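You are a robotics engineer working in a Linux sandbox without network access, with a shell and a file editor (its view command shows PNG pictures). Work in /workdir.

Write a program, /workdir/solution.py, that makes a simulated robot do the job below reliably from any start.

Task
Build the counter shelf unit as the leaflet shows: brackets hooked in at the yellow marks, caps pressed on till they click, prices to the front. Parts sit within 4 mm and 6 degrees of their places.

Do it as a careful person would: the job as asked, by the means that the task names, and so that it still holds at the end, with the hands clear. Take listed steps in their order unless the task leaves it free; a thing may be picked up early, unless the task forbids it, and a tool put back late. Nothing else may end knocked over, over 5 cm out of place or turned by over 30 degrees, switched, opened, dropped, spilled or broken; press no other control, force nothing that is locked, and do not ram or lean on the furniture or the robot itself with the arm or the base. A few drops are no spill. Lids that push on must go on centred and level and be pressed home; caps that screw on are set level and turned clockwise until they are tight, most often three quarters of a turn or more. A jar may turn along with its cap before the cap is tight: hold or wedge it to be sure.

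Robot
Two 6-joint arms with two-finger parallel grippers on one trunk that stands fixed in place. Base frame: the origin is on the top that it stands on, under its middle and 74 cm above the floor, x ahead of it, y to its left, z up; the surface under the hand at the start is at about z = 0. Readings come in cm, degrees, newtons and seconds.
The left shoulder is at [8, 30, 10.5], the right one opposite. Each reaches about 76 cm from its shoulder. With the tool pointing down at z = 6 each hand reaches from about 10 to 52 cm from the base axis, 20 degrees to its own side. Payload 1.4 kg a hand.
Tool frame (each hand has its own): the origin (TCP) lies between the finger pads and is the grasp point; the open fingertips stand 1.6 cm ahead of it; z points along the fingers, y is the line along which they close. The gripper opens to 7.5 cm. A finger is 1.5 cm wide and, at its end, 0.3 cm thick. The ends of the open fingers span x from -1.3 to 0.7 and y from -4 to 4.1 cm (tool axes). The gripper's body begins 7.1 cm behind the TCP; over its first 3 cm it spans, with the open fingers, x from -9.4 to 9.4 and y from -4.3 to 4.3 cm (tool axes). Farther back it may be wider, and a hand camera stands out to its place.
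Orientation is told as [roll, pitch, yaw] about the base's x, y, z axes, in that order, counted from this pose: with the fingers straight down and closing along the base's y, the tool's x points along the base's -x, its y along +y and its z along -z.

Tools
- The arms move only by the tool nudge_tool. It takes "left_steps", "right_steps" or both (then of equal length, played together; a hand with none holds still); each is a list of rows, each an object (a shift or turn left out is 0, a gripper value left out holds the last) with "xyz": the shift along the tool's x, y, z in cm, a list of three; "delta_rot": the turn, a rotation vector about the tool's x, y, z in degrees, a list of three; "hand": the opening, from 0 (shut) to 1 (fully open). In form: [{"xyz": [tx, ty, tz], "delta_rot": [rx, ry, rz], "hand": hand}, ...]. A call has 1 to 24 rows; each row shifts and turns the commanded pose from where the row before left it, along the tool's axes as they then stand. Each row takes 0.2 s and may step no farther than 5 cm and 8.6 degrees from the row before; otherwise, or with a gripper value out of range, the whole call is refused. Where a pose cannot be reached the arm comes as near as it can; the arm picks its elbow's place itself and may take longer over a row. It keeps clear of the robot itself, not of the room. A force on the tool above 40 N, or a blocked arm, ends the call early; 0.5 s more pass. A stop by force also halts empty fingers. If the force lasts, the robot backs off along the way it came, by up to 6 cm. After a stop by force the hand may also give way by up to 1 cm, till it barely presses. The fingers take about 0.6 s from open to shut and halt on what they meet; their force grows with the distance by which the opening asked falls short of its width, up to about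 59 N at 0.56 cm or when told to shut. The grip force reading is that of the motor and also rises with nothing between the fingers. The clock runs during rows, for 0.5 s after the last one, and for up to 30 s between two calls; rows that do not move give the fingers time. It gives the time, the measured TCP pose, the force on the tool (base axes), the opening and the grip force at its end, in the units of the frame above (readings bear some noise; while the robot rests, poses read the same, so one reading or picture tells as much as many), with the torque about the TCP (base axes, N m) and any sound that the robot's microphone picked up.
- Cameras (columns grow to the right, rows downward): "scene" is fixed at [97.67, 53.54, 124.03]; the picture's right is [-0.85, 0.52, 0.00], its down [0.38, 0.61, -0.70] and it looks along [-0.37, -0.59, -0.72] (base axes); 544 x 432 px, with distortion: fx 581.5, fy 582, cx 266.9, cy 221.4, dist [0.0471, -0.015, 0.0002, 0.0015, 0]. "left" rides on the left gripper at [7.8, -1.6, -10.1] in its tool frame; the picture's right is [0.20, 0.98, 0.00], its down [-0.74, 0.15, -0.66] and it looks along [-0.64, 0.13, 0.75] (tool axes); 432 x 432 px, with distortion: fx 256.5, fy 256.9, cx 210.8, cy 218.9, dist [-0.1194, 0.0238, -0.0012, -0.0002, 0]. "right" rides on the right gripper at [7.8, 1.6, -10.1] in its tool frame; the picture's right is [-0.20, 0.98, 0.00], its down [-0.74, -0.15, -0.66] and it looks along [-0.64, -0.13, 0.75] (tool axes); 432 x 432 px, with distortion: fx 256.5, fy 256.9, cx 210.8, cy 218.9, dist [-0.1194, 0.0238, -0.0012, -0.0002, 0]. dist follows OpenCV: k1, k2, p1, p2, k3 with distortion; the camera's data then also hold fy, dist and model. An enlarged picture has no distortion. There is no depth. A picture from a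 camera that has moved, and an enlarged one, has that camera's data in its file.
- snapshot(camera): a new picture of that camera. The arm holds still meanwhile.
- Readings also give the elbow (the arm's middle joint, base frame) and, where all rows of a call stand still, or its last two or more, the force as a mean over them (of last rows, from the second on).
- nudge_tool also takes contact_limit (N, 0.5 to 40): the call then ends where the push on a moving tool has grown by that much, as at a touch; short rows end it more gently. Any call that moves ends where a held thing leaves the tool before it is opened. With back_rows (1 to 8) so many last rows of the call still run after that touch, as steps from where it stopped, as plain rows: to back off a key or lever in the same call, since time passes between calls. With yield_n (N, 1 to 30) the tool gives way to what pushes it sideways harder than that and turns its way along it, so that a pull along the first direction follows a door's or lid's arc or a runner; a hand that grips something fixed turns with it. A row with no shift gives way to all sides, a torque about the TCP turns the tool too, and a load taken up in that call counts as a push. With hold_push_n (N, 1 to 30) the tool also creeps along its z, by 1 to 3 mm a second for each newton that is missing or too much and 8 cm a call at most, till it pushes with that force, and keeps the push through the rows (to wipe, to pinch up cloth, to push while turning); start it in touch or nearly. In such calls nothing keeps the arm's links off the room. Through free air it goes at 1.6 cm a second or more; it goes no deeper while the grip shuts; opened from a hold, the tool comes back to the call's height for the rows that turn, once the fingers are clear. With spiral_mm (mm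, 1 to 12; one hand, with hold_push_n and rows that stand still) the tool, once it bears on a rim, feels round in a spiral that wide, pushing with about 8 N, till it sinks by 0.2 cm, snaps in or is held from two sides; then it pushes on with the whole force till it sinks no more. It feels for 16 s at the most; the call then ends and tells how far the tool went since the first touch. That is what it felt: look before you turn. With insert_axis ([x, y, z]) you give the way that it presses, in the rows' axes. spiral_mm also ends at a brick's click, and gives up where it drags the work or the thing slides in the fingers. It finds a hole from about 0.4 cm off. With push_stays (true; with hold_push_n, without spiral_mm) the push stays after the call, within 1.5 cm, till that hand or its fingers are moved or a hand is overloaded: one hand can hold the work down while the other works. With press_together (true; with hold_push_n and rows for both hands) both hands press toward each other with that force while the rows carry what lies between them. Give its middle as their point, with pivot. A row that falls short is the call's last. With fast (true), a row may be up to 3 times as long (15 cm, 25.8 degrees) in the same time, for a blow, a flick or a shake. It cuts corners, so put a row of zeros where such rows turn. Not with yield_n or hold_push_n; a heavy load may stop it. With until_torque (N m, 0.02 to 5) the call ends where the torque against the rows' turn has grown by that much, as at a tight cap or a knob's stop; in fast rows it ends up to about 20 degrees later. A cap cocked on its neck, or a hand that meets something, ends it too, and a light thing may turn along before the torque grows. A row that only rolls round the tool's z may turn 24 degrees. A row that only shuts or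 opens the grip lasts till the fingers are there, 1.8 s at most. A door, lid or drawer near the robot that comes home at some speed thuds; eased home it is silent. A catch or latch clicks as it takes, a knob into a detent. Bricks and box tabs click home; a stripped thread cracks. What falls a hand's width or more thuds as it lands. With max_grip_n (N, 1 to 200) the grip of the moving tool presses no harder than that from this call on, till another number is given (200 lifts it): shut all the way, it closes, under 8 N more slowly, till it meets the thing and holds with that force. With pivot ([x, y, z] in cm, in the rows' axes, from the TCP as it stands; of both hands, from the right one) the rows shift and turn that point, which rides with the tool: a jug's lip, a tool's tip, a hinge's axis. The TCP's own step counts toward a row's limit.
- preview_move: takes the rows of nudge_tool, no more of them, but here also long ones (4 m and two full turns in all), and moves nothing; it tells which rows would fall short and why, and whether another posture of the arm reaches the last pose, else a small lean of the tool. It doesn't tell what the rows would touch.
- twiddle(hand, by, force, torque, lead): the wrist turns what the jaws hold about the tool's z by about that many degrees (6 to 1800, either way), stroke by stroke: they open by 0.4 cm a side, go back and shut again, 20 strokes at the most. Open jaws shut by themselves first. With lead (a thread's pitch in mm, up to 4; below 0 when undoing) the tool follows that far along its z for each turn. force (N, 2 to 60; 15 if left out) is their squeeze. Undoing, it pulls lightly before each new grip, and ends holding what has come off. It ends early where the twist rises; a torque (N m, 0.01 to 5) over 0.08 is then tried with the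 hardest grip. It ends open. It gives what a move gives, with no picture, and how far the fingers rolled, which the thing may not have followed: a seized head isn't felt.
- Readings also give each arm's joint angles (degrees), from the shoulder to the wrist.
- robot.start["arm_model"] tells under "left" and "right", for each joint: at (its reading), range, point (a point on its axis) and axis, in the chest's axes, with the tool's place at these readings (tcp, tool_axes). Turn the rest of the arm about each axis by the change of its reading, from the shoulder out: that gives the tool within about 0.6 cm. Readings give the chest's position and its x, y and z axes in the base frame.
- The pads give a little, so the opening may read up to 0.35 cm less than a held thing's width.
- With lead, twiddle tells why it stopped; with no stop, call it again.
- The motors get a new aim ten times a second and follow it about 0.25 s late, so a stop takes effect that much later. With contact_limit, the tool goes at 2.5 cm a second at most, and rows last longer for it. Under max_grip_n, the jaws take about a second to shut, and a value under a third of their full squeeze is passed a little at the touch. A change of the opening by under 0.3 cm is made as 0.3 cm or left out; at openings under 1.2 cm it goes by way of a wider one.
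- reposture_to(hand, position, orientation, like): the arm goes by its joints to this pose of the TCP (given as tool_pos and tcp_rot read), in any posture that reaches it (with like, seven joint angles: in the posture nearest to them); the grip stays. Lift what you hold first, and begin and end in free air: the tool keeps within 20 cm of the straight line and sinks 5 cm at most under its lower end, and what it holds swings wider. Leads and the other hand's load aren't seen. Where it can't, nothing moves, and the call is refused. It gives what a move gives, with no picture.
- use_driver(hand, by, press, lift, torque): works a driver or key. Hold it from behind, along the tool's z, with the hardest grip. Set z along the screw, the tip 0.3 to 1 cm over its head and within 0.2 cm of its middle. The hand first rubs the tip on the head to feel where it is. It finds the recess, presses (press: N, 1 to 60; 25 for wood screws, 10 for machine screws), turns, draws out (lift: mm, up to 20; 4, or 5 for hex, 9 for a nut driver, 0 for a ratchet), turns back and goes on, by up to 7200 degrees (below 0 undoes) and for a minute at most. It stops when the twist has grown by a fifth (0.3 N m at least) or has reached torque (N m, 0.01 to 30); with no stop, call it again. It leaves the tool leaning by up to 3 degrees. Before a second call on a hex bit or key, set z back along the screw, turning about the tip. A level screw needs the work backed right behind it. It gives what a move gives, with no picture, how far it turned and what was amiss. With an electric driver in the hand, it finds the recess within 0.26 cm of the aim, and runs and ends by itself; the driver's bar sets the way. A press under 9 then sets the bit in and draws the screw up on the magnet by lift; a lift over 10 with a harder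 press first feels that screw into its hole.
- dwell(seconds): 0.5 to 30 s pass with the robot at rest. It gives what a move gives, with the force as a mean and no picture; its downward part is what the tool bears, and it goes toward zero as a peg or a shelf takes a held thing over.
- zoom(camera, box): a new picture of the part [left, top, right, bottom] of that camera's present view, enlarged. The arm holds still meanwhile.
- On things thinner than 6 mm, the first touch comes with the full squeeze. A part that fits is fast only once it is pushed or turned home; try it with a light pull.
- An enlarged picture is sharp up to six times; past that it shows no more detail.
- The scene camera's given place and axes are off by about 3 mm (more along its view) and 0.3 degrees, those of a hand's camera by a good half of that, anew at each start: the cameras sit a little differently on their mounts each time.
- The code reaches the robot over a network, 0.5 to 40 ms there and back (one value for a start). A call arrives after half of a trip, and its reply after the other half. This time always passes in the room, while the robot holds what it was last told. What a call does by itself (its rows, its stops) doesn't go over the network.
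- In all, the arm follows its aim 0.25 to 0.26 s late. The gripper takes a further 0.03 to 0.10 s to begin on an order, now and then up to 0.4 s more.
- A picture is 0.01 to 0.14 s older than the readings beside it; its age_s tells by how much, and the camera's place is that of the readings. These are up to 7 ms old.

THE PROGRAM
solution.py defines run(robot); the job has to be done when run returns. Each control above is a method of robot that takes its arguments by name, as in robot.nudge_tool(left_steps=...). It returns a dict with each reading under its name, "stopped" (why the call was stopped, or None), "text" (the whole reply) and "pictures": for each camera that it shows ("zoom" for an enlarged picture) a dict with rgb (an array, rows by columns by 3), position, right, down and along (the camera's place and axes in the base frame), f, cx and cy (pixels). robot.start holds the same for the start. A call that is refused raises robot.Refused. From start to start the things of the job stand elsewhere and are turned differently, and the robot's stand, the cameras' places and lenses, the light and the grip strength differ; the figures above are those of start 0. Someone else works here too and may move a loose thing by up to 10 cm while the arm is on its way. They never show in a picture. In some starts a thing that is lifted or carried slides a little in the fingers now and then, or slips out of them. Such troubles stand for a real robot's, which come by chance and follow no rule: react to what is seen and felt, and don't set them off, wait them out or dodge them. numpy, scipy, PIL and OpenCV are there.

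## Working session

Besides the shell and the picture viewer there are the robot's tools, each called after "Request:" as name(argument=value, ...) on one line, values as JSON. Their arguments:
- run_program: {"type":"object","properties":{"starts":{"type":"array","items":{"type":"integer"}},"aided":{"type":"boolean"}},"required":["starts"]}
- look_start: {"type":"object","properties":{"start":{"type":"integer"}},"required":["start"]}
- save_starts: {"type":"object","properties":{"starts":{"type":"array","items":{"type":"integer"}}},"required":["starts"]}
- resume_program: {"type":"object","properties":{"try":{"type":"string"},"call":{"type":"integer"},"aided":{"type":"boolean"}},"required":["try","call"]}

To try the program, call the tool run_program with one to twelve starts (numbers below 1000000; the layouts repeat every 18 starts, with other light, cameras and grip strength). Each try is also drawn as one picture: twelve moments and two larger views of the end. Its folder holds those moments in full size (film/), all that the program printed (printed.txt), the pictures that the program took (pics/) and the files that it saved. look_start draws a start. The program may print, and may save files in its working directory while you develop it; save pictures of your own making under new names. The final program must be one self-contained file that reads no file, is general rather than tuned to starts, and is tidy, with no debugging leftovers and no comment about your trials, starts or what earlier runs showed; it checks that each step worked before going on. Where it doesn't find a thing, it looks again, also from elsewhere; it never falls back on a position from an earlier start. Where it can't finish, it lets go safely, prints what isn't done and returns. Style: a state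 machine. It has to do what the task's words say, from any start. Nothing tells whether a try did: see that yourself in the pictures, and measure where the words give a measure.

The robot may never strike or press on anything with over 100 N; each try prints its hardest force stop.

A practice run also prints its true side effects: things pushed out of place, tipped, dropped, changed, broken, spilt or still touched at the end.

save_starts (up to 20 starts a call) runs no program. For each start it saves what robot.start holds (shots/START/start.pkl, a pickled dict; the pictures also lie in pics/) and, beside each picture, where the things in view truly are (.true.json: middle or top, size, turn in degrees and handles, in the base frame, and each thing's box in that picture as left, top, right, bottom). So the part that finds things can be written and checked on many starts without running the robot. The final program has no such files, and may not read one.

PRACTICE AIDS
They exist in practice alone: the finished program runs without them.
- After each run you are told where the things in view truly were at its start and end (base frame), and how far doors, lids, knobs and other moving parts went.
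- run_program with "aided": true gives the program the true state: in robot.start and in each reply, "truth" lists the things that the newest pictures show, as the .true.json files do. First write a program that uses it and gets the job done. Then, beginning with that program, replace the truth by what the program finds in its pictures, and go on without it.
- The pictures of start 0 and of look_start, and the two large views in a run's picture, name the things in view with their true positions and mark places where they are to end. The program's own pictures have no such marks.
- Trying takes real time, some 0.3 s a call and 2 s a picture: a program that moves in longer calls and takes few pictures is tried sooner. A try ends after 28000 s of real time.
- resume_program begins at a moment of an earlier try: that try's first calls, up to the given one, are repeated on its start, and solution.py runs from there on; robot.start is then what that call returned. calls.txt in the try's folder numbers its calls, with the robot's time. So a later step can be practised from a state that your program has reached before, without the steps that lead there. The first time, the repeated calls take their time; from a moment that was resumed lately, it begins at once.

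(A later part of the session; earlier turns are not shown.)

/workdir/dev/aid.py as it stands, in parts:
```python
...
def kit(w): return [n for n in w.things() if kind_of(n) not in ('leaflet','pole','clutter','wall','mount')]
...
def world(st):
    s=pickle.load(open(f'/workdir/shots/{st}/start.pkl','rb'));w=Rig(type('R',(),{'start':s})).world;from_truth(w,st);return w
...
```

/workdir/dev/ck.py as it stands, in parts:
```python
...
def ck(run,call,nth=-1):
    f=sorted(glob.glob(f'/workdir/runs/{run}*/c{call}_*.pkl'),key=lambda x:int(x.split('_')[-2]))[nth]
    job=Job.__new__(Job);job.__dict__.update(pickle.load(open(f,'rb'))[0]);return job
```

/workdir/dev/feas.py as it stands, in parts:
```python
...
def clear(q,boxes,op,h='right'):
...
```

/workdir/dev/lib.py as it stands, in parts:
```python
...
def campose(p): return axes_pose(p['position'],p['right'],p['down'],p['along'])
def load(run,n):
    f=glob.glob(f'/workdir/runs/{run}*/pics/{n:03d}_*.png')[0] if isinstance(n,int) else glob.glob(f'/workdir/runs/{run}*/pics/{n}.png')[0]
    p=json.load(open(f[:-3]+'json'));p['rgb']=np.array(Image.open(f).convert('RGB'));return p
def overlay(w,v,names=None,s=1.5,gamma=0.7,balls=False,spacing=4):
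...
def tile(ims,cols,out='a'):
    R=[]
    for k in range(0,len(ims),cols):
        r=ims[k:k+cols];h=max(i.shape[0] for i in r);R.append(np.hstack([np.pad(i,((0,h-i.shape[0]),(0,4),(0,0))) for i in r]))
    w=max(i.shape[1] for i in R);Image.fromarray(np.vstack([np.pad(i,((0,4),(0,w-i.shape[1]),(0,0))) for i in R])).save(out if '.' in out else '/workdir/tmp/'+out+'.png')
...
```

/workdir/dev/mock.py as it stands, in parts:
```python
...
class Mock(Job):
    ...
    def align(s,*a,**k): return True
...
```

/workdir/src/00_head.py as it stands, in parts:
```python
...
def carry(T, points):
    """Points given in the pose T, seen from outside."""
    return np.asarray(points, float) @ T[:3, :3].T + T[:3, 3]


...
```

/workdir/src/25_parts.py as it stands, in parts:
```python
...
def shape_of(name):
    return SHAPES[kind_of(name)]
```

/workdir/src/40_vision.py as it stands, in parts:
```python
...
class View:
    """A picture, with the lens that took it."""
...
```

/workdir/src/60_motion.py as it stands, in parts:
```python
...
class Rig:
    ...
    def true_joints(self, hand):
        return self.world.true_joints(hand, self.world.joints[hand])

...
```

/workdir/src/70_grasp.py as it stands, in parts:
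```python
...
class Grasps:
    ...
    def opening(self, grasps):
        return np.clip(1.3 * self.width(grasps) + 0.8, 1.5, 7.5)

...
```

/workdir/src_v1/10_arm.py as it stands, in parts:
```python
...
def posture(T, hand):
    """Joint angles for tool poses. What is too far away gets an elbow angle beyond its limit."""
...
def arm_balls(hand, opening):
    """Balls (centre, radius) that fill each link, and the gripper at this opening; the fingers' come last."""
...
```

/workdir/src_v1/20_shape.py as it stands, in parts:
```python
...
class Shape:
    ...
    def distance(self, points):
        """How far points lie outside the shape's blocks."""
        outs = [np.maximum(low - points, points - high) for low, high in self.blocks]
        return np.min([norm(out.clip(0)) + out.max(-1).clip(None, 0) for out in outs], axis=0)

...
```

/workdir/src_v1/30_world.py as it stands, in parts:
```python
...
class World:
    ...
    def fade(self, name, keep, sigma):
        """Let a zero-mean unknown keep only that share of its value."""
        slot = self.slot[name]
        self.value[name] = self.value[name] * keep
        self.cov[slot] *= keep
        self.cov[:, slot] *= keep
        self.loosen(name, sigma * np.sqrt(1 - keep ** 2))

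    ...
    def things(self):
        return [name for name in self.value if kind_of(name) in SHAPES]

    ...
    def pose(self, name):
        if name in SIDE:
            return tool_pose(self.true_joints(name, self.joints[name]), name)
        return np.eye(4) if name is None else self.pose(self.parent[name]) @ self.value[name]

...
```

View /workdir/tmp/b.png

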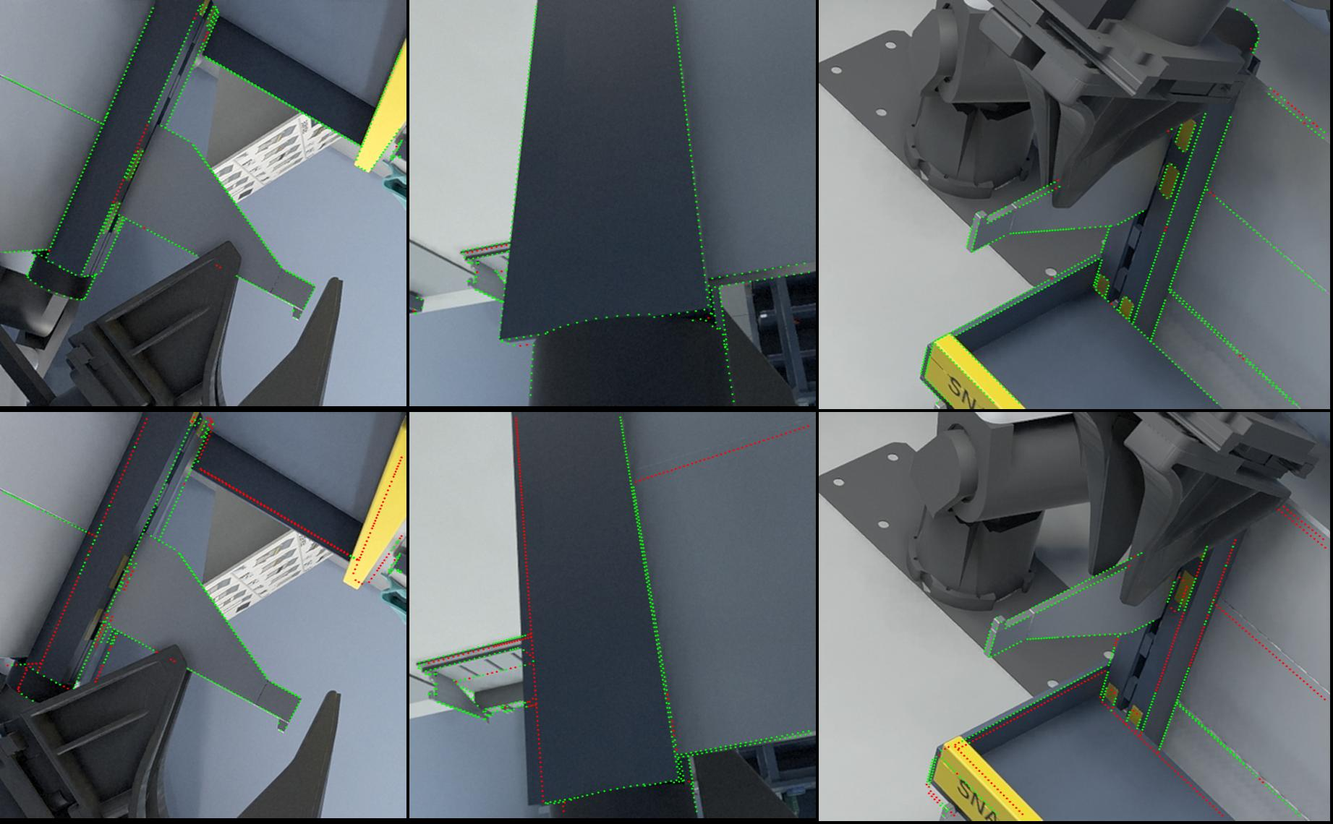

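View /workdir/runs/050_start105/film.png

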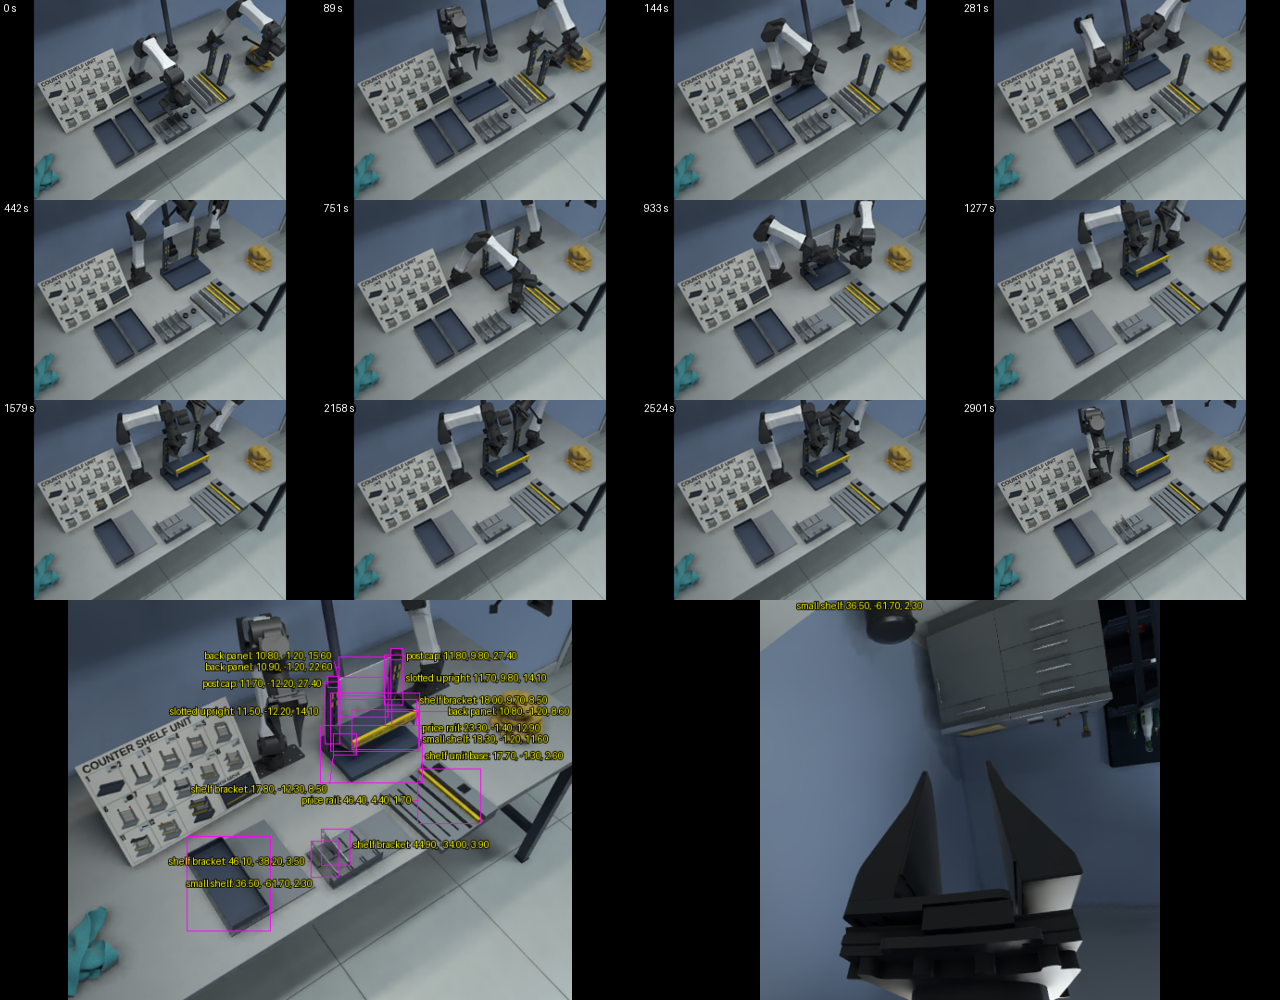

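```bash
cd /workdir && cat dev/aid.py dev/ck.py | cut -c1-220; cat > dev/t20.py <<'E'
import sys;sys.path.insert(0,'/workdir/dev')
from ck import *
def near(w,hand,k=5):
    balls=arm_balls(hand,w.opening[hand]);c,r=w.arm(hand);ids=[(l,tuple(b.round(1))) for l,bs in balls.items() for b in bs];out=[]
    for n in w.things():
        if w.parent[n]==hand or n.startswith('mount'): continue
        d=shape_of(n).distance(carry(inv(w.pose(n)),c))-r;out.append((round(d.min(),2),n,ids[d.argmin()]))
    c2,r2=w.arm(OTHER[hand]);d=(cdist(c,c2)-r2).min(1)-r;out.append((round(d.min(),2),'arm',ids[d.argmin()]))
    for o in sorted(out)[:k]: print('   ',o[0],o[1],o[2][0],[float(x) for x in o[2][1]])
if __name__=='__main__':
  for run,call in (('050_start105',853),('050_start105',896),('050_start108',815),('050_start108',817)):
    j=ck(run,call);w=j.world;print(run,call,j.true_joints('right').round(),'cap in tool',carry(inv(w.pose('right'))@w.pose('cap 1'),(0,0,1.4)).round(1));near(w,'right')
E
python dev/t20.py
```

```text
# development only: a world from the true places
from lib import *
KIND={'shelf unit base':'base','slotted upright':'upright','back panel':'panel','shelf bracket':'bracket','small shelf':'shelf','price rail':'rail','post cap':'cap'}
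def truth_things(start):
    out=[]
    for c in ('scene','left','right'):
        for t in json.load(open(f'/workdir/shots/{start%18}/pics/000_{c}.true.json'))['things']:
            if t['name'] in KIND and not any(u['centre']==t['centre'] for u in out): out.append(t)
    return out
LEAF=[(-1.7,1.9,-1.6),(0,.7,-.5),(-3.3,-1.9,-.7),(1.4,-.5,-.1),(1,-.8,-1.1),(1.1,-1.8,-.2),(-1,2,-3.5),(-1.1,.3,1.2),(3.2,-.6,-1),(1.1,-1.6,1.4),(-2.5,2,-1.9),(-1.3,.6,.3),(-2.6,2.5,4),(-3.1,1.9,-6.7),(-1,-1.1,-2.6),(-1.
def from_truth(w,start):
    T={}
    for t in truth_things(start): T.setdefault(KIND[t['name']],[]).append(at(*t['centre'][:2])@turn(2,t['yaw']-90))
    for k in T: T[k].sort(key=lambda M:-M[1,3])
    w.put('base',T['base'][0],spread(0,.3,.05,0))
    w.put('rack',T['panel'][-1]@turn(2,-90)@at(0,9),spread(0,.3,.1,0))
    w.put('tray',T['bracket'][-1]@at(-5,11.35),spread(0,.3,.1,0))
    for n,(par,H) in HOMES.items(): w.put(n,H,spread(1,.3,.05,.02),par)
    for k,M in enumerate(T['shelf']): w.put(f'shelf {k+1}',M@at(z=1.45),spread(0.2,1,.4,0.1))
    for k,M in enumerate((T.get('cap',[])*2)[:2]): w.put(f'cap {k+1}',M@at(z=.5),spread(0,0,.1,0))
    K=w.pose('rack')@at(-8.7,-26.6);K=at(*K[:2,3])
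    for n,M in dict(leaflet=K@at(-9.5,-36)@at(*LEAF[start%18][:2])@turn(2,LEAF[start%18][2]),pole=at(),clutter=K@at(10,62),wall=at(),**{'mount '+h:flat(mount(h)) for h in SIDE}).items(): w.put(n,M,np.zeros(6))
def kit(w): return [n for n in w.things() if kind_of(n) not in ('leaflet','pole','clutter','wall','mount')]
def lookq(rig,h,space,tgt,dist,rng,n=3000,margin=7,clear=4):
    d=unit(rng.normal(size=(n,3)));d[:,2]=np.abs(d[:,2]);eye=tgt+d*dist
    x=unit(np.cross(d,rng.normal(size=(n,3))));T=np.tile(np.eye(4),(n,1,1));T[:,:3,0]=x;T[:,:3,2]=-d;T[:,:3,1]=np.cross(-d,x);T[:,:3,3]=eye
    q=posture(T@turn(0,-20)@inv(HAND_CAMERA[h]),h);q=q[joint_margin(q)>margin][:200]
    if len(q): q=q[space.clearance(q,clear)>=clear]
    return q
def which(robot):
    p=robot.start['pictures']['scene']['position']
    return min(range(18),key=lambda s:norm(p-pickle.load(open(f'/workdir/shots/{s}/start.pkl','rb'))['pictures']['scene']['position']))
def world(st):
    s=pickle.load(open(f'/workdir/shots/{st}/start.pkl','rb'));w=Rig(type('R',(),{'start':s})).world;from_truth(w,st);return w
def poly(name,T):
    s=shape_of(name);return carry(T,[(s.low[0],s.low[1],0),(s.high[0],s.low[1],0),(s.high[0],s.high[1],0),(s.low[0],s.high[1],0)])[:,:2]
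def draw(w,name='',s=3,way=()):
    im=np.full((75*s,120*s,3),255,np.uint8)
    px=lambda P:np.c_[(25-P[:,1])*s,(65-P[:,0])*s].astype(np.int32)
    for T in way: cv2.polylines(im,[px(poly('base',T))],True,(200,200,255),1,cv2.LINE_AA)
    for n in w.things():
        if n not in('wall','clutter'): cv2.polylines(im,[px(poly(n,w.pose(n)))],True,(0,0,200) if n=='base' else (0,0,0),1,cv2.LINE_AA)
    cv2.fillPoly(im,[px(carry(w.pose('base'),[(-7.5,-12.4,0),(-4.9,-12.4,0),(-4.9,12.4,0),(-7.5,12.4,0)]))],(0,0,200));cv2.putText(im,name,(5,15),0,.45,(200,0,0))
    return im
def xyy(T): return '(%.1f %.1f %.1f)'%(T[0,3],T[1,3],yaw_of(T))
def wrench(rig,h): return np.r_[rig.reply[h+'_contact_force'],rig.reply[h+'_ft_torque']]
def why(w,h,T,opening,ignore=()):
    s=Space(w,h,opening,ignore,alone=True);q=posture(T,h);c,r=place_balls(s.balls,link_poses(q,h))
    lab=[(k,tuple(b[:3].round(1).tolist())) for k,B in s.balls.items() for b in B]
    o=sorted((round(float((d:=shape_of(n).distance(carry(inv(w.pose(n)),c))-r).min()),2),n,lab[d.argmin()]) for n in w.things() if n not in ignore and w.parent[n]!=h)
    return q.round(),round(float(joint_margin(q))),o[:2]
def built(st,upto,site=None):
    S={}
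    for c in 'abcd': S.update(pickle.load(open(f'/workdir/tmp/site{c}.pkl','rb')))
    w=world(st);site=S[st][0] if site is None else site;sh=shifts_needed(w,site[None])[0];w.value['base']=site
    for (n,d),s in zip(ASIDE.items(),sh): w.value[n]=w.value[n]@at(*np.multiply(d,min(s,4)))
    for name in STEPS:
        if name==upto: break
        w.value[name],w.parent[name]=way_of(w,name)[-1],None
    return w
from aid import *
def ck(run,call,nth=-1):
    f=sorted(glob.glob(f'/workdir/runs/{run}*/c{call}_*.pkl'),key=lambda x:int(x.split('_')[-2]))[nth]
    job=Job.__new__(Job);job.__dict__.update(pickle.load(open(f,'rb'))[0]);return job
050_start105 853 [ 59. -12.  89.  84.  24.  53.] cap in tool [ 5.7 -0.6 -8. ]
    1.19 cap 1 6 [8.4, 1.7, -10.9, 1.6]
    2.09 upright 1 6 [8.4, 1.7, -10.9, 1.6]
    2.62 panel 3 6 [8.4, 1.7, -10.9, 1.6]
    4.0 leaflet 1 [0.0, 0.0, 15.7, 3.2]
    6.79 arm 3 [-7.2, 0.0, 7.4, 3.3]
050_start105 896 [ 59. -12.  89.  85.  24.  54.] cap in tool [ 5.3 -0.7 -7.7]
    1.75 cap 1 6 [8.4, 1.7, -10.9, 1.6]
    2.62 upright 1 6 [8.4, 1.7, -10.9, 1.6]
    3.15 panel 3 6 [8.4, 1.7, -10.9, 1.6]
    4.0 leaflet 1 [0.0, 0.0, 15.7, 3.2]
    6.58 arm 3 [-7.2, 0.0, 7.4, 3.3]
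050_start108 815 [ 59. -12.  92.  84.  25.  54.] cap in tool [ 3.4 -0.1 -7.9]
    1.14 cap 1 6 [-0.4, -1.1, -7.6, 1.4]
    2.09 upright 1 6 [-0.4, -1.6, -5.6, 1.2]
    3.72 panel 3 6 [8.4, 1.7, -10.9, 1.6]
    7.67 panel 2 6 [0.2, 0.6, -0.5, 0.6]
    7.89 rail 1 6 [0.3, 0.3, 1.3, 0.4]
050_start108 817 [ 70. -16.  94.  86.  33.  66.] cap in tool [ 0.7 -0.5 -6.1]
    -0.86 cap 1 6 [-0.4, -2.3, -5.6, 1.2]
    -0.22 upright 1 6 [-0.2, -1.9, -3.6, 1.0]
    -0.08 bracket 3 6 [0.3, -1.0, 1.3, 0.4]
    1.65 panel 3 6 [-0.4, 2.3, -5.6, 1.2]
    5.79 panel 2 6 [0.3, 1.1, 0.5, 0.4]
```

```bash
cd /workdir && cat > dev/t21.py <<'E'
import sys;sys.path.insert(0,'/workdir/dev')
from ck import *
j=ck('050_start105',896);print(j.world.joints['right'].round(1),j.order['right'].round(1),j.sag['right'].round(1))
for st in range(100,112):
    f=sorted(glob.glob(f'runs/050_start{st}/c*_*.pkl'),key=lambda x:int(x.split('_')[-2]));f=f[min(len(f)-1,25)]
    d=pickle.load(open(f,'rb'))[0];w=d['world']
    print(st,*[(h,(w.true_joints(h,np.array([0,10,90,60,0,0.]))-[0,10,90,60,0,0]).round(1),d['sag'][h].round(1)) for h in SIDE])
s=pickle.load(open('shots/0/start.pkl','rb'));print([ (x['at'],x['range']) for x in s['arm_model']['right']['joints']] if 'joints' in s['arm_model']['right'] else s['arm_model']['right'])
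E
python dev/t21.py | sed 's/array//g' | cut -c1-400
```

```text
[ 58.4 -11.7  89.1  87.9  25.2  55.1] [ 57.9 -12.   89.2  87.7  25.   55. ] [ 0.  -0.1 -0.5 19.6 -0.1  0.4]
100 ('right', ([-1.1,  1. ,  0.7,  1.1,  0.9,  4.9]), ([ 0.8, -0.1,  0.3, -0.7,  0.1,  0.8])) ('left', ([-1.3, -0.5,  0.5, -1.3,  0.4,  0.6]), ([ 0.5, -4.2, -3.8, -7.5, -1.2, -5.5]))
101 ('right', ([-0.4, -0.2,  0.1, -0.4,  3.1, -0.8]), ([ 0. ,  0. , -0.2, -0. ,  0.2,  0.2])) ('left', ([-3.2, -0.2, -0.7, -4.2, -2.8,  1.7]), ([ 0. ,  0.1, -0.3,  0. ,  0. ,  0.3]))
102 ('right', ([ 2.2, -0.1,  0.4, -1.6,  3.1,  1.6]), ([-0.2,  0. , -0.1, -0.1,  0.2,  0.1])) ('left', ([2.5, 0.1, 1.3, 3.4, 2.9, 0.3]), ([ 0.6,  0.3, -0.2, -0.3,  0.5,  0.1]))
103 ('right', ([ 0.7,  0.2,  0.9,  1.4, -0.5,  0.1]), ([-0.4,  0.1, -0.3, -0.1, -0.3, -0.3])) ('left', ([ 1.8,  0. ,  1.2,  2.8,  2. , -0.8]), ([ 1.5, -0. ,  0.4,  0.3,  1.6,  1.2]))
104 ('right', ([-0. ,  0.6,  0.4,  0.5, -0. ,  0. ]), ([-0.3, -0.1,  0. , -0. , -0.2,  0.1])) ('left', ([-0. ,  0.6,  0.4,  0.5, -0. , -0. ]), ([-0.1,  0.1, -0.1,  0.1, -0.5, -0.3]))
105 ('right', ([ 1.3, -0.2, -0. , -3.5, -1.2, -0.9]), ([ 0.1,  0.5, -0.8,  0.1, -0.1,  0.4])) ('left', ([1.9, 0.6, 0.2, 0.8, 1. , 4.7]), ([ 0. ,  0.1, -0.4,  0.3,  0.1,  0. ]))
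106 ('right', ([-1.4,  0.6,  0.1,  0.5, -0.6, -0.1]), ([-0.4, -0.2,  0. ,  0.2, -0.3, -0.1])) ('left', ([-0.2,  0.1,  0. , -1.9,  1.6, -0.7]), ([-0.2, -0.1, -0.1, -0.6,  0.2, -0.3]))
107 ('right', ([-1.6,  2.7, -2.2,  1.2,  1.3, -7.2]), ([-0. ,  0.3, -0.6,  0.2, -0.1, -0.1])) ('left', ([-0.1, -0.5,  0.5, -1.2,  0. ,  3. ]), ([-0.2,  0.2, -0.4,  0.4, -0.1, -0.3]))
108 ('right', ([ 1.8, -0.2,  0.6, -2.6,  1.1,  1.9]), ([ 0.1,  0. ,  0. , -0.3, -0.2,  0. ])) ('left', ([2. , 0.2, 0.6, 2.3, 1.2, 0.3]), ([-0.3,  0.1, -0.2, -0.8,  0.4, -0.1]))
109 ('right', ([-1.5,  1.2, -0.7,  3.2, -0.8, -1.6]), ([ 1.8, -3.1,  1.1, -3.7, -0.6,  4. ])) ('left', ([-1.8,  1.8, -0.6,  1.7, -1.8,  3.2]), ([ -0.3,  -4.9,  -5.8, -11.5,  -3.2,   5. ]))
110 ('right', ([-0.8,  0.9, -0.6,  1.2,  0.5, -2.2]), ([ 0.4,  0.1, -0.6,  0.3, -0.2,  0.3])) ('left', ([ 0.2,  0.4,  0.3, -0.1,  1.5,  3.2]), ([-0. , -0.3,  0.1, -1.1,  0.2, -0.1]))
111 ('right', ([ 0.6,  0.4, -0. ,  0.4,  1.3, -4.1]), ([ 0.2, -0.1,  0.2, -0. , -0.3,  0.1])) ('left', ([-0.6,  0.6,  0.6,  0.6, -1.5,  0.8]), ([ 0.1, -0.4, -0.1, -0.9,  0.1, -0. ]))
{'at': [0.49, 26.24, 0.0, 73.64, 82.1, 89.56, 0.59], 'range': [[-148.0, 173.0], [-88.0, 118.0], [0.0, 0.0], [2.0, 175.0], [-88.0, 88.0], [2.0, 178.0], [-118.0, 118.0]], 'point': [[6.0, -30.0, -4.09], [8.0, -29.98, 0.0], [8.0, -29.98, 0.0], [19.67, -29.88, 23.68], [44.84, -29.67, 25.39], [48.53, -29.64, 17.86], [44.46, -29.65, 14.47]], 'axis': [[0.0, 0.0, 1.0], [-0.0085, 1.0, 0.0], [0.0, 0.0, 0.0],
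```

```bash
cd /workdir && cat > lr <<'E'
#!/bin/bash
# usage: lr run from to [width]
./lg $1 | awk -v a=$2 -v b=$3 '/^== /{n=$2} n>=a && n<b' | tr -d "[]'" | sed 's/  */ /g' | cut -c1-${4:-140}
E
chmod +x lr; ./lr 050_start110 700 756 | grep -v "^ adv\|^ sea"; ./lr 050_start106 925 984 | grep -v "^ adv\|^ sea"; ./v 050_start110 739 745
```

```text
== 701 seat bracket 2 t1046 cpu146
 see 709 bracket 2 96/97 moved -0.02 0.94 -0.05 0.04 0.00 0.19
== 709 release bracket 2 t1053 cpu146
== 711 inspect bracket 2 t1058 cpu146
 see 714 bracket 2 96/94 moved 0.03 1.74 0.13 0.16 -0.04 -0.00
== 714 pick shelf 1 t1058 cpu147
 reach right shelf 1 4.98 -4. 1.4 0. 270. -5. -20. 37. 76. 72. 2. -20.
 see 719 shelf 1 85/91 88/91 86/92 moved -0.30 -0.47 0.21 -0.10 0.02 -0.08
 see 721 shelf 1 92/96 moved 0.11 0.14 -0.07 -0.02 -0.05 -0.06
 gl 722 reach r err -0.08 -0.18 -0.01 | 0.18 0.45 -0.04 F -1. -0. 0. 
 grip 723 right 0.27 50.2
 gl 724 pick r err 0.44 -0.19 0.02 | -0.08 -0.81 -0.06 F 0. -0. -2. 
== 724 bring shelf 1 t1078 cpu151
 see 726 shelf 1 85/93 87/92 87/92 moved -0.68 -0.77 -0.50 0.09 -0.13 -0.07
== 726 hand_over shelf 1 t1078 cpu153
 reach left shelf 1 4.98 6. 1.4 0. 270. 65. -10. -12. 131. -5. 18. 70.
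 see 731 shelf 1 92/96 moved -0.53 0.62 0.82 -0.09 -0.26 -0.04
 see 733 shelf 1 98/95 moved -0.23 0.06 0.15 -0.02 0.08 -0.02
 gl 734 reach l err -0.09 -0.02 0.05 | 0.27 -0.11 -0.03 F 0. -0. 0. 
 grip 735 left 0.27 49.9
== 737 bring shelf 1 t1100 cpu155
 see 739 shelf 1 89/93 moved 0.06 0.88 -0.03 -0.02 -0.16 -0.01
== 739 offer shelf 1 t1100 cpu155
 see 745 shelf 1 94/91 moved 0.81 -4.16 0.09 0.73 0.22 -0.50
 see 754 shelf 1 30/80 36/81 31/82 FAILED
 see 754 shelf 1 40/82 31/77 22/76 28/76 31/73 25/74 26/73 25/74 17/74 30/74 18/75 30/74 17/73 20/74 17/73 22/74 FAILED
offer: the shelf 1 is not where it was thought to be
== 754 recover shelf 1 t1129 cpu176
== 933 bring shelf 2 t1335 cpu202
 see 935 shelf 2 90 moved -0.48 -0.86 -0.21 0.09 -0.18 -0.05
== 935 hand_over shelf 2 t1335 cpu203
 reach left shelf 2 4.98 8. 1.4 0. 270. 65. -48. 8. 98. 19. -10. 46.
 see 940 shelf 2 88/93 moved -0.32 0.47 0.51 0.02 -0.20 0.10
 see 943 shelf 2 98/90 moved -0.33 0.23 0.32 -0.07 0.04 -0.02
 gl 944 reach l err 0.05 -0.04 -0.08 | -0.14 0.06 0.22 F 0. 0. -1. 
 grip 945 left 0.26 59.1
== 947 bring shelf 2 t1357 cpu205
 see 949 shelf 2 90/87 moved 0.19 -0.35 -0.24 -0.01 0.05 0.01
== 949 offer shelf 2 t1357 cpu205
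 see 955 shelf 2 90/87 moved 1.20 0.95 4.09 1.01 -0.37 0.04
 see 964 shelf 2 69/74 89/79 90/87 moved -0.28 -1.00 2.45 0.81 -0.29 0.24
 see 973 shelf 2 43/72 52/81 59/82 FAILED
 see 973 shelf 2 36/79 77/87 38/74 39/70 42/64 41/76 36/65 27/75 36/75 30/79 35/65 32/79 30/64 27/75 35/81 33/69 moved -1.38 2.32 4.40 0.95 
 see 982 shelf 2 40/38 37/37 35/35 FAILED
 see 982 shelf 2 40/36 24/38 34/35 31/40 22/36 27/38 22/35 23/37 25/35 18/39 30/34 16/38 21/34 21/38 23/34 19/36 FAILED
offer: the shelf 2 is not where it was thought to be
== 982 recover shelf 2 t1437 cpu249
== 982 bring shelf 2 t1437 cpu249
 see 984 shelf 2 33/30 38/28 34/30 FAILED
 see 984 shelf 2 42/26 25/27 27/28 23/27 22/25 22/26 29/23 20/25 23/24 11/25 18/23 13/25 16/23 21/23 17/24 23/25 FAILED
bring: the shelf 2 is not where it was thought to be
```

```bash
cd /workdir && ./v 050_start110 745 754 && cp tmp/a.png tmp/b.png && ./v 050_start106 955 964
```

```text
(no output)
```

View /workdir/tmp/b.png

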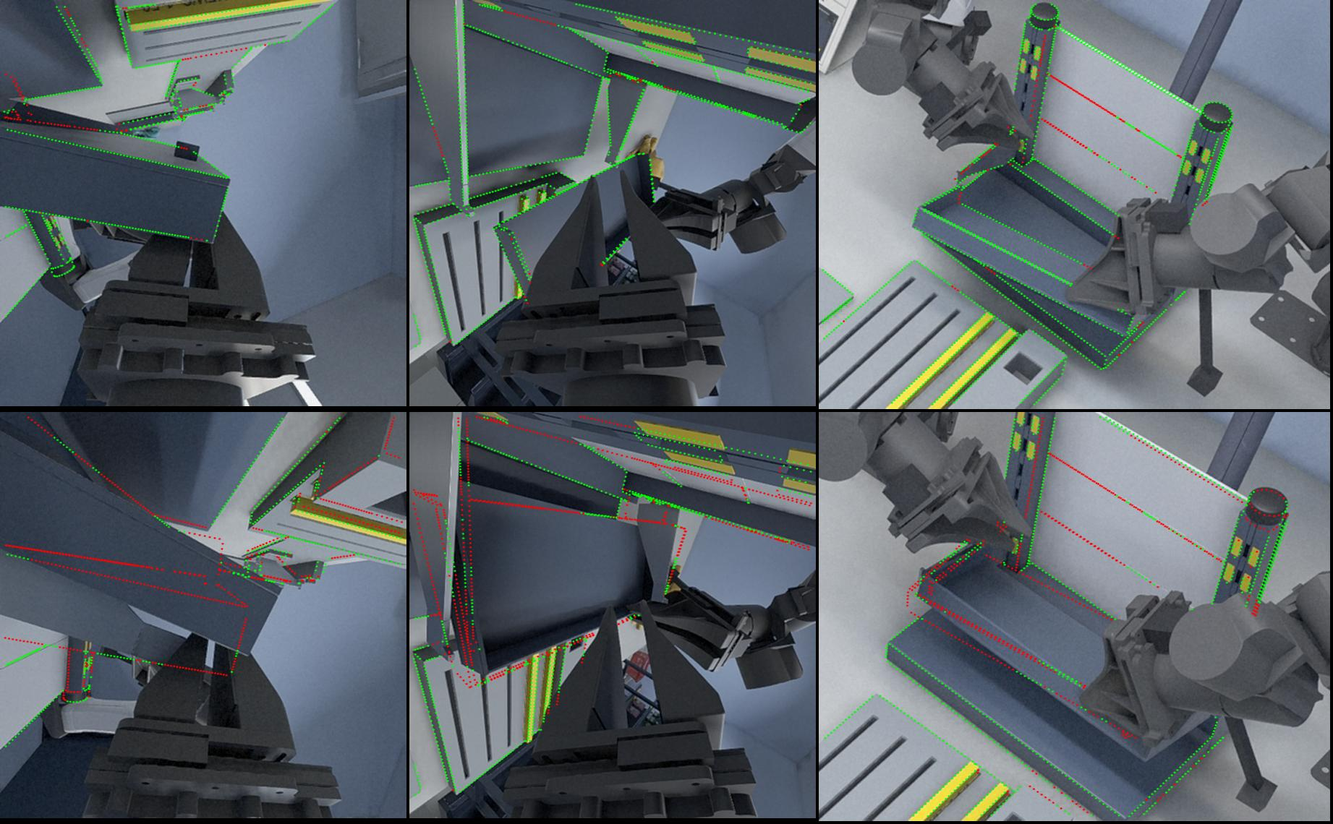

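View /workdir/tmp/a.png

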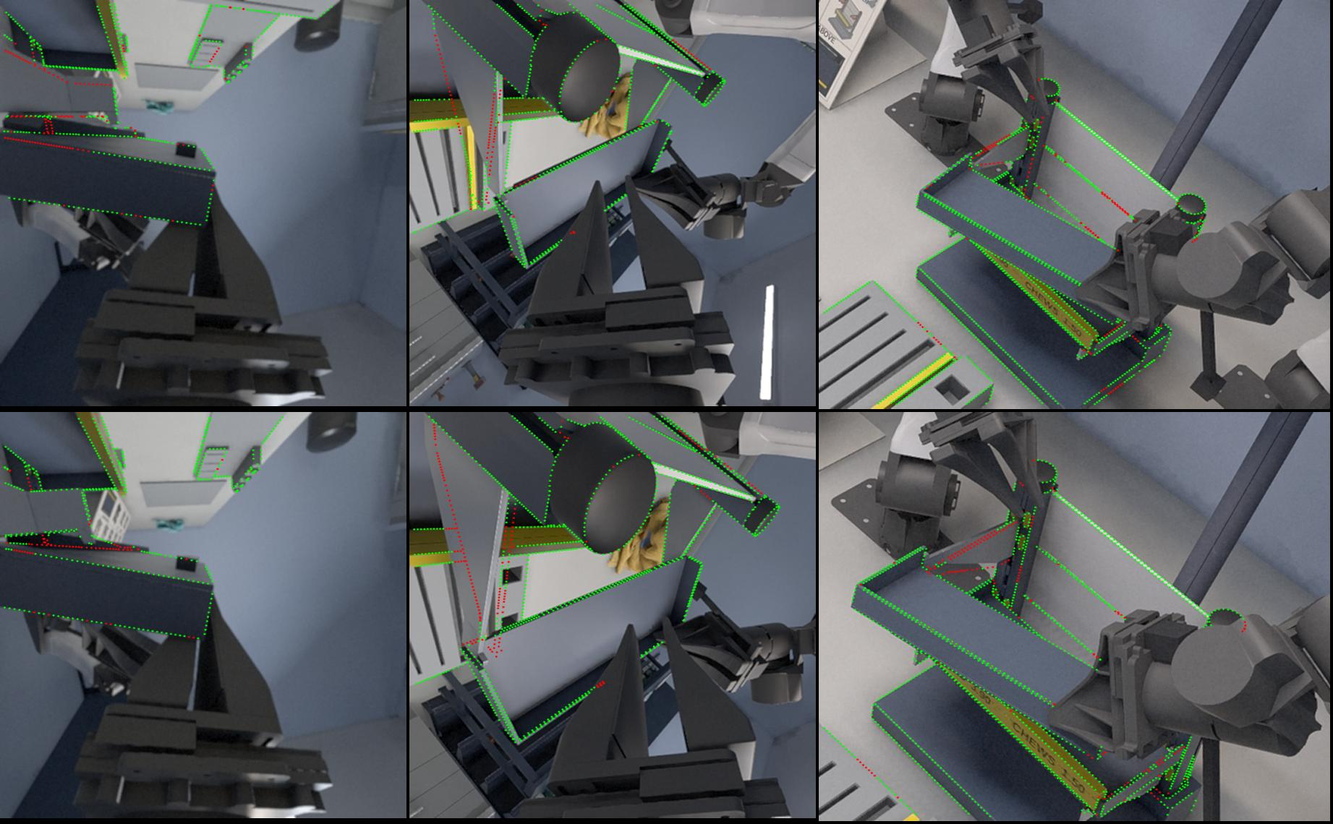

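```bash
cd /workdir && ./lg 050_start107 | head -8 | cut -c1-150; ./v 050_start107 72 40 && cp tmp/a.png tmp/b.png; ls runs/050_start102/pics | sed -n '/^45[3-9]/p;/^46[0-1]/p' | grep png | tr '\n' ' '; ./lr 050_start102 456 490; ls runs/050_start102/v4[5-9]*
```

```text
/workdir/runs/050_start107
== 0 survey ['upright 1'] t0 cpu2
  search 8 scene rack 95 52 47 (37.7 -10.0 -0.1)
  search 10 scene base 98 99 (27.7 -36.0 0.2)
  search 12 scene tray 97 96 (40.9 -36.4 0.0)
  search 18 scene shelf 1 96 67 67 71 78 71 94 71 91 93 92 94 86 96 96 96 94 94 97 97  (36.5 -70.8 89.9)
  search 20 scene shelf 2 95 96 97 97 73 92 (36.6 -58.1 89.9)
  search 23 scene cap 1 95 98 98 (45.0 -25.2 147.5)
457_zoom.png 458_zoom.png 459_zoom.png == 456 recover panel 3 t684 cpu95
 search 467 scene panel 3 99 77 77 55 49 68 66 (43.4 -16.4 -91.1)
 search 475 scene panel 3 99 76 77 76 56 50 68 69 (43.4 -16.4 -91.2)
== 475 pick panel 3 t690 cpu97
 reach right panel 3 0. -3. 5.7 0. 270. 45. 28. -1. 128. 12. 20. 21.
 see 479 panel 3 59/89 67/89 57/90 FAILED
pick: the panel 3 is not where it was thought to be
== 479 recover panel 3 t704 cpu107
 search 489 scene panel 3 99 76 77 77 59 52 68 70 (43.4 -16.4 88.9)
== 489 pick panel 3 t708 cpu108
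 reach right panel 3 0. 2. 5.7 0. 270. 45. 28. -1. 128. 12. 20. 21.
 see 493 panel 3 58/88 67/87 64/88 FAILED
pick: the panel 3 is not where it was thought to be
runs/050_start102/v453.jpg
runs/050_start102/v479.jpg
runs/050_start102/v493.jpg
```

View /workdir/tmp/b.png

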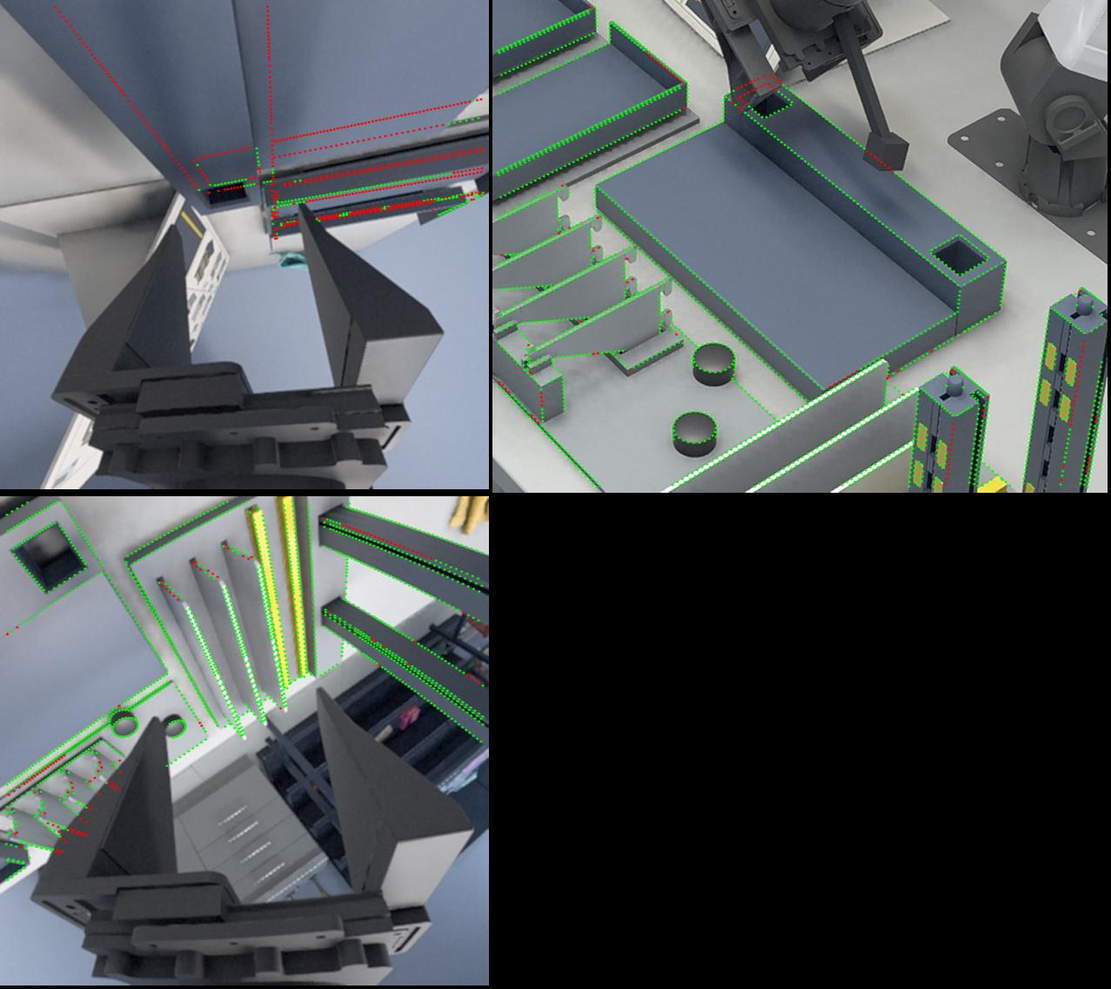

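```bash
cd /workdir && cat dev/lib.py | cut -c1-200; ls runs/050_start107/pics | sed -n '60,90p' | tr '\n' ' '; cat runs/050_start107/pics/036_right.json | tr -d ' \n' | cut -c1-600; ./v 050_start107 36 38 42
```

```text
import os
os.environ.setdefault('OMP_NUM_THREADS','1');os.environ.setdefault('OPENBLAS_NUM_THREADS','1')
import glob,json,pickle,time
for _f in sorted(glob.glob('/workdir/src/*.py')):
    exec(compile(open(_f).read(),_f,'exec'))
    if _f.endswith('20_shape.py') and not os.path.exists('/workdir/src/25_parts.py'): exec(compile(open('/workdir/dev/cad.py').read(),'/workdir/dev/cad.py','exec'))
from PIL import Image
np.set_printoptions(precision=2,suppress=True,linewidth=170)
def campose(p): return axes_pose(p['position'],p['right'],p['down'],p['along'])
def load(run,n):
    f=glob.glob(f'/workdir/runs/{run}*/pics/{n:03d}_*.png')[0] if isinstance(n,int) else glob.glob(f'/workdir/runs/{run}*/pics/{n}.png')[0]
    p=json.load(open(f[:-3]+'json'));p['rgb']=np.array(Image.open(f).convert('RGB'));return p
def overlay(w,v,names=None,s=1.5,gamma=0.7,balls=False,spacing=4):
    im=cv2.resize((255*(v.rgb/255.)**gamma).astype(np.uint8),None,fx=s,fy=s,interpolation=cv2.INTER_CUBIC)
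    o=Outline(w,v,names or w.things(),spacing)
    if len(o.points):
        pl,we=v.steps_across(o.pixels,o.normals,4);ok=(we*np.exp(-.5*(pl/o.blur[:,None])**2)).max(1)>0.15
        for p,k in zip(o.pixels,ok): cv2.circle(im,tuple(((p+.5)*s*16-8).astype(int).tolist()),12,(0,255,0) if k else (255,0,0),-1,cv2.LINE_AA,4)
    if balls:
        for h in w.joints:
            c,r=place_balls(arm_balls(h,w.opening[h]),link_poses(w.true_joints(h,w.joints[h]),h));c=carry(inv(w.pose(v.camera)),c)
            for x,rr in zip(c,r):
                if x[2]>rr+2:
                    a=unit(np.cross(x,(0,1,0.)));b=unit(np.cross(x,a));t=np.linspace(0,6.283,24)[:,None]
                    cv2.polylines(im,[(v.pixels(x+rr*(a*np.cos(t)+b*np.sin(t)))*s).astype(np.int32)],True,(255,255,0),1,cv2.LINE_AA)
    return im
def tile(ims,cols,out='a'):
    R=[]
    for k in range(0,len(ims),cols):
        r=ims[k:k+cols];h=max(i.shape[0] for i in r);R.append(np.hstack([np.pad(i,((0,h-i.shape[0]),(0,4),(0,0))) for i in r]))
    w=max(i.shape[1] for i in R);Image.fromarray(np.vstack([np.pad(i,((0,4),(0,w-i.shape[1]),(0,0))) for i in R])).save(out if '.' in out else '/workdir/tmp/'+out+'.png')
def short(res): return ' '.join('%s:%d/%.2f'%(k.replace(' ',''),*v) for k,v in res.items() if v[0])
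036_zoom.png 037_zoom.json 037_zoom.png 041_right.json 041_right.png 045_right.json 045_right.png 047_right.json 047_right.png 050_right.json 050_right.png 055_left.json 055_left.png 057_left.json 057_left.png 060_left.json 060_left.png 062_left.json 062_left.png 065_zoom.json 065_zoom.png 069_zoom.json 069_zoom.png 070_zoom.json 070_zoom.png 072_zoom.json 072_zoom.png 084_zoom.json 084_zoom.png 088_zoom.json 088_zoom.png cat: runs/050_start107/pics/036_right.json: No such file or directory
Traceback (most recent call last):
  File "/workdir/./v", line 8, in <module>
    f=sorted(glob.glob(f'{d}/v{int(a):03d}*.jpg'))[0] if a.isdigit() else sorted(glob.glob(f'{d}/{a}*'))[0]
      ~~~~~~~~~~~~~~~~~~~~~~~~~~~~~~~~~~~~~~~~~~~~^^^
IndexError: list index out of range
```

View /workdir/tmp/a.png

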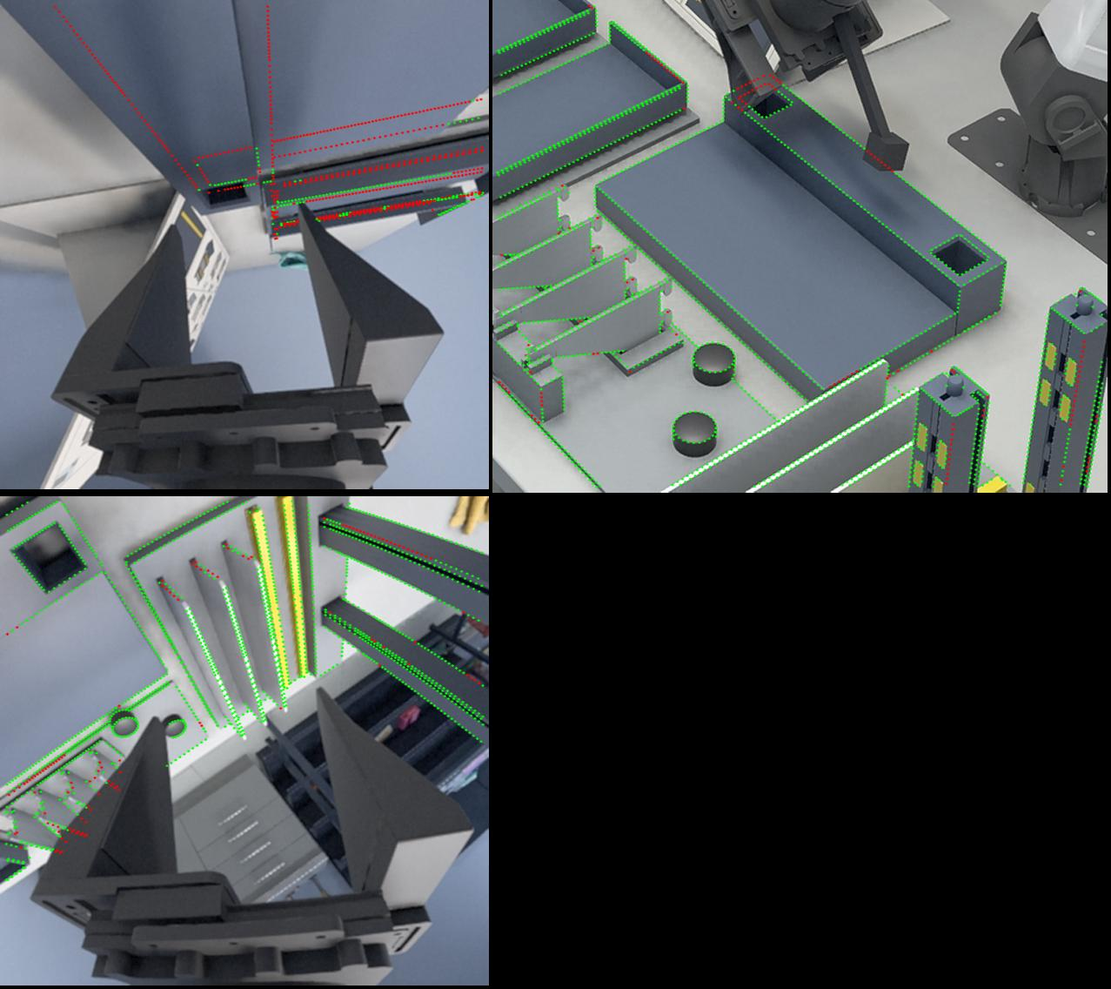

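```bash
cd /workdir && cat > dev/t22.py <<'E'
import sys;sys.path.insert(0,'/workdir/dev')
from ck import *
import lib
def shots(run):
    for f in sorted(glob.glob(f'/workdir/runs/{run}/pics/0*_[rl]*.png'))[:12]:
        if '/000_' in f: continue
        p=json.load(open(f[:-3]+'json'));p['rgb']=np.array(Image.open(f).convert('RGB'));h=f.split('_')[-1][:-4]
        yield h,posture(campose(p)@inv(HAND_CAMERA[h]),h),View(h+' camera',p)
def first(run,state):
    f=sorted(glob.glob(f'/workdir/runs/{run}/c*_{state}.pkl'),key=lambda x:int(x.split('_')[-2]))[0]
    job=Job.__new__(Job);job.__dict__.update(pickle.load(open(f,'rb'))[0]);return job
S=[];fit0=lib.fit
def fit_(*a,**k): S.append(fit0(*a,**k));return S[-1]
lib.fit=fit_
Q=np.array([0,10,90,60,0,0.])
if __name__=='__main__':
  for st in sys.argv[1:]:
    run='050_start'+st;j=first(run,'calibrate');w=j.world;ims=[]
    for h,q,v in list(shots(run))[:8]:
        w.joints[OTHER[h]]=REST[OTHER[h]];w.fade(h+' play',0,PLAY);w.joints[h]=q;S.clear();t=time.time();j.align(v)
        print(st,h[0],q.round(),[int(100*s[0]) for s in S],(w.true_joints(h,Q)-Q).round(1),np.sqrt(np.diag(w.cov)[w.slot[h+' error']][:6]).round(1),'%.1fs'%(time.time()-t));ims.append(overlay(w,v,kit(w),1))
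    tile(ims,4)
E
python dev/t22.py 107
```

```text
107 r [ 58. -32. 115.  68.  37. -80.] [95] [ 0.6  2.6  0.6 -0.1  2.1 -4.8] [0.5 0.4 0.4 0.7 0.4 0.7] 0.2s
107 r [ 26. -24. 103.  71.   3.  93.] [92] [ 2.   1.9  0.3  0.2  2.2 -3.7] [0.4 0.3 0.4 0.5 0.3 0.5] 0.3s
107 r [ -3. -22. 107.  73. -27.  14.] [43, 78, 89] [ 3.3  1.2  0.4 -0.7  1.4 -1.8] [0.5 0.4 0.5 0.7 0.6 0.8] 0.8s
107 r [ 67.  -6. 106.  71.  26.  70.] [55, 55, 92] [-0.4  2.3 -1.2  1.3  1.9 -5.9] [0.4 0.5 0.6 0.7 0.6 0.8] 0.7s
107 l [-76.  -1.  91.  56. -21.  -9.] [91] [-1.5 -0.   0.4 -0.9 -1.7  1.4] [0.4 0.4 0.4 0.5 0.4 0.5] 0.3s
107 l [-12.   6.  89.  51.  35.  67.] [89] [ 0.  -0.6  0.8 -1.7  0.3  2.5] [0.2 0.3 0.4 0.4 0.2 0.3] 0.1s
107 l [-23. -45. 137.  31.  20.  58.] [79, 77, 77] [-0.2 -0.2 -0.4 -0.7 -0.   3. ] [0.1 0.2 0.3 0.4 0.2 0.3] 0.4s
107 l [-84.   0. 135.  14. -66.   0.] [85, 79, 74] [ 0.2 -0.8  0.4 -0.8  0.2  3.1] [0.1 0.2 0.3 0.3 0.2 0.3] 0.5s
```

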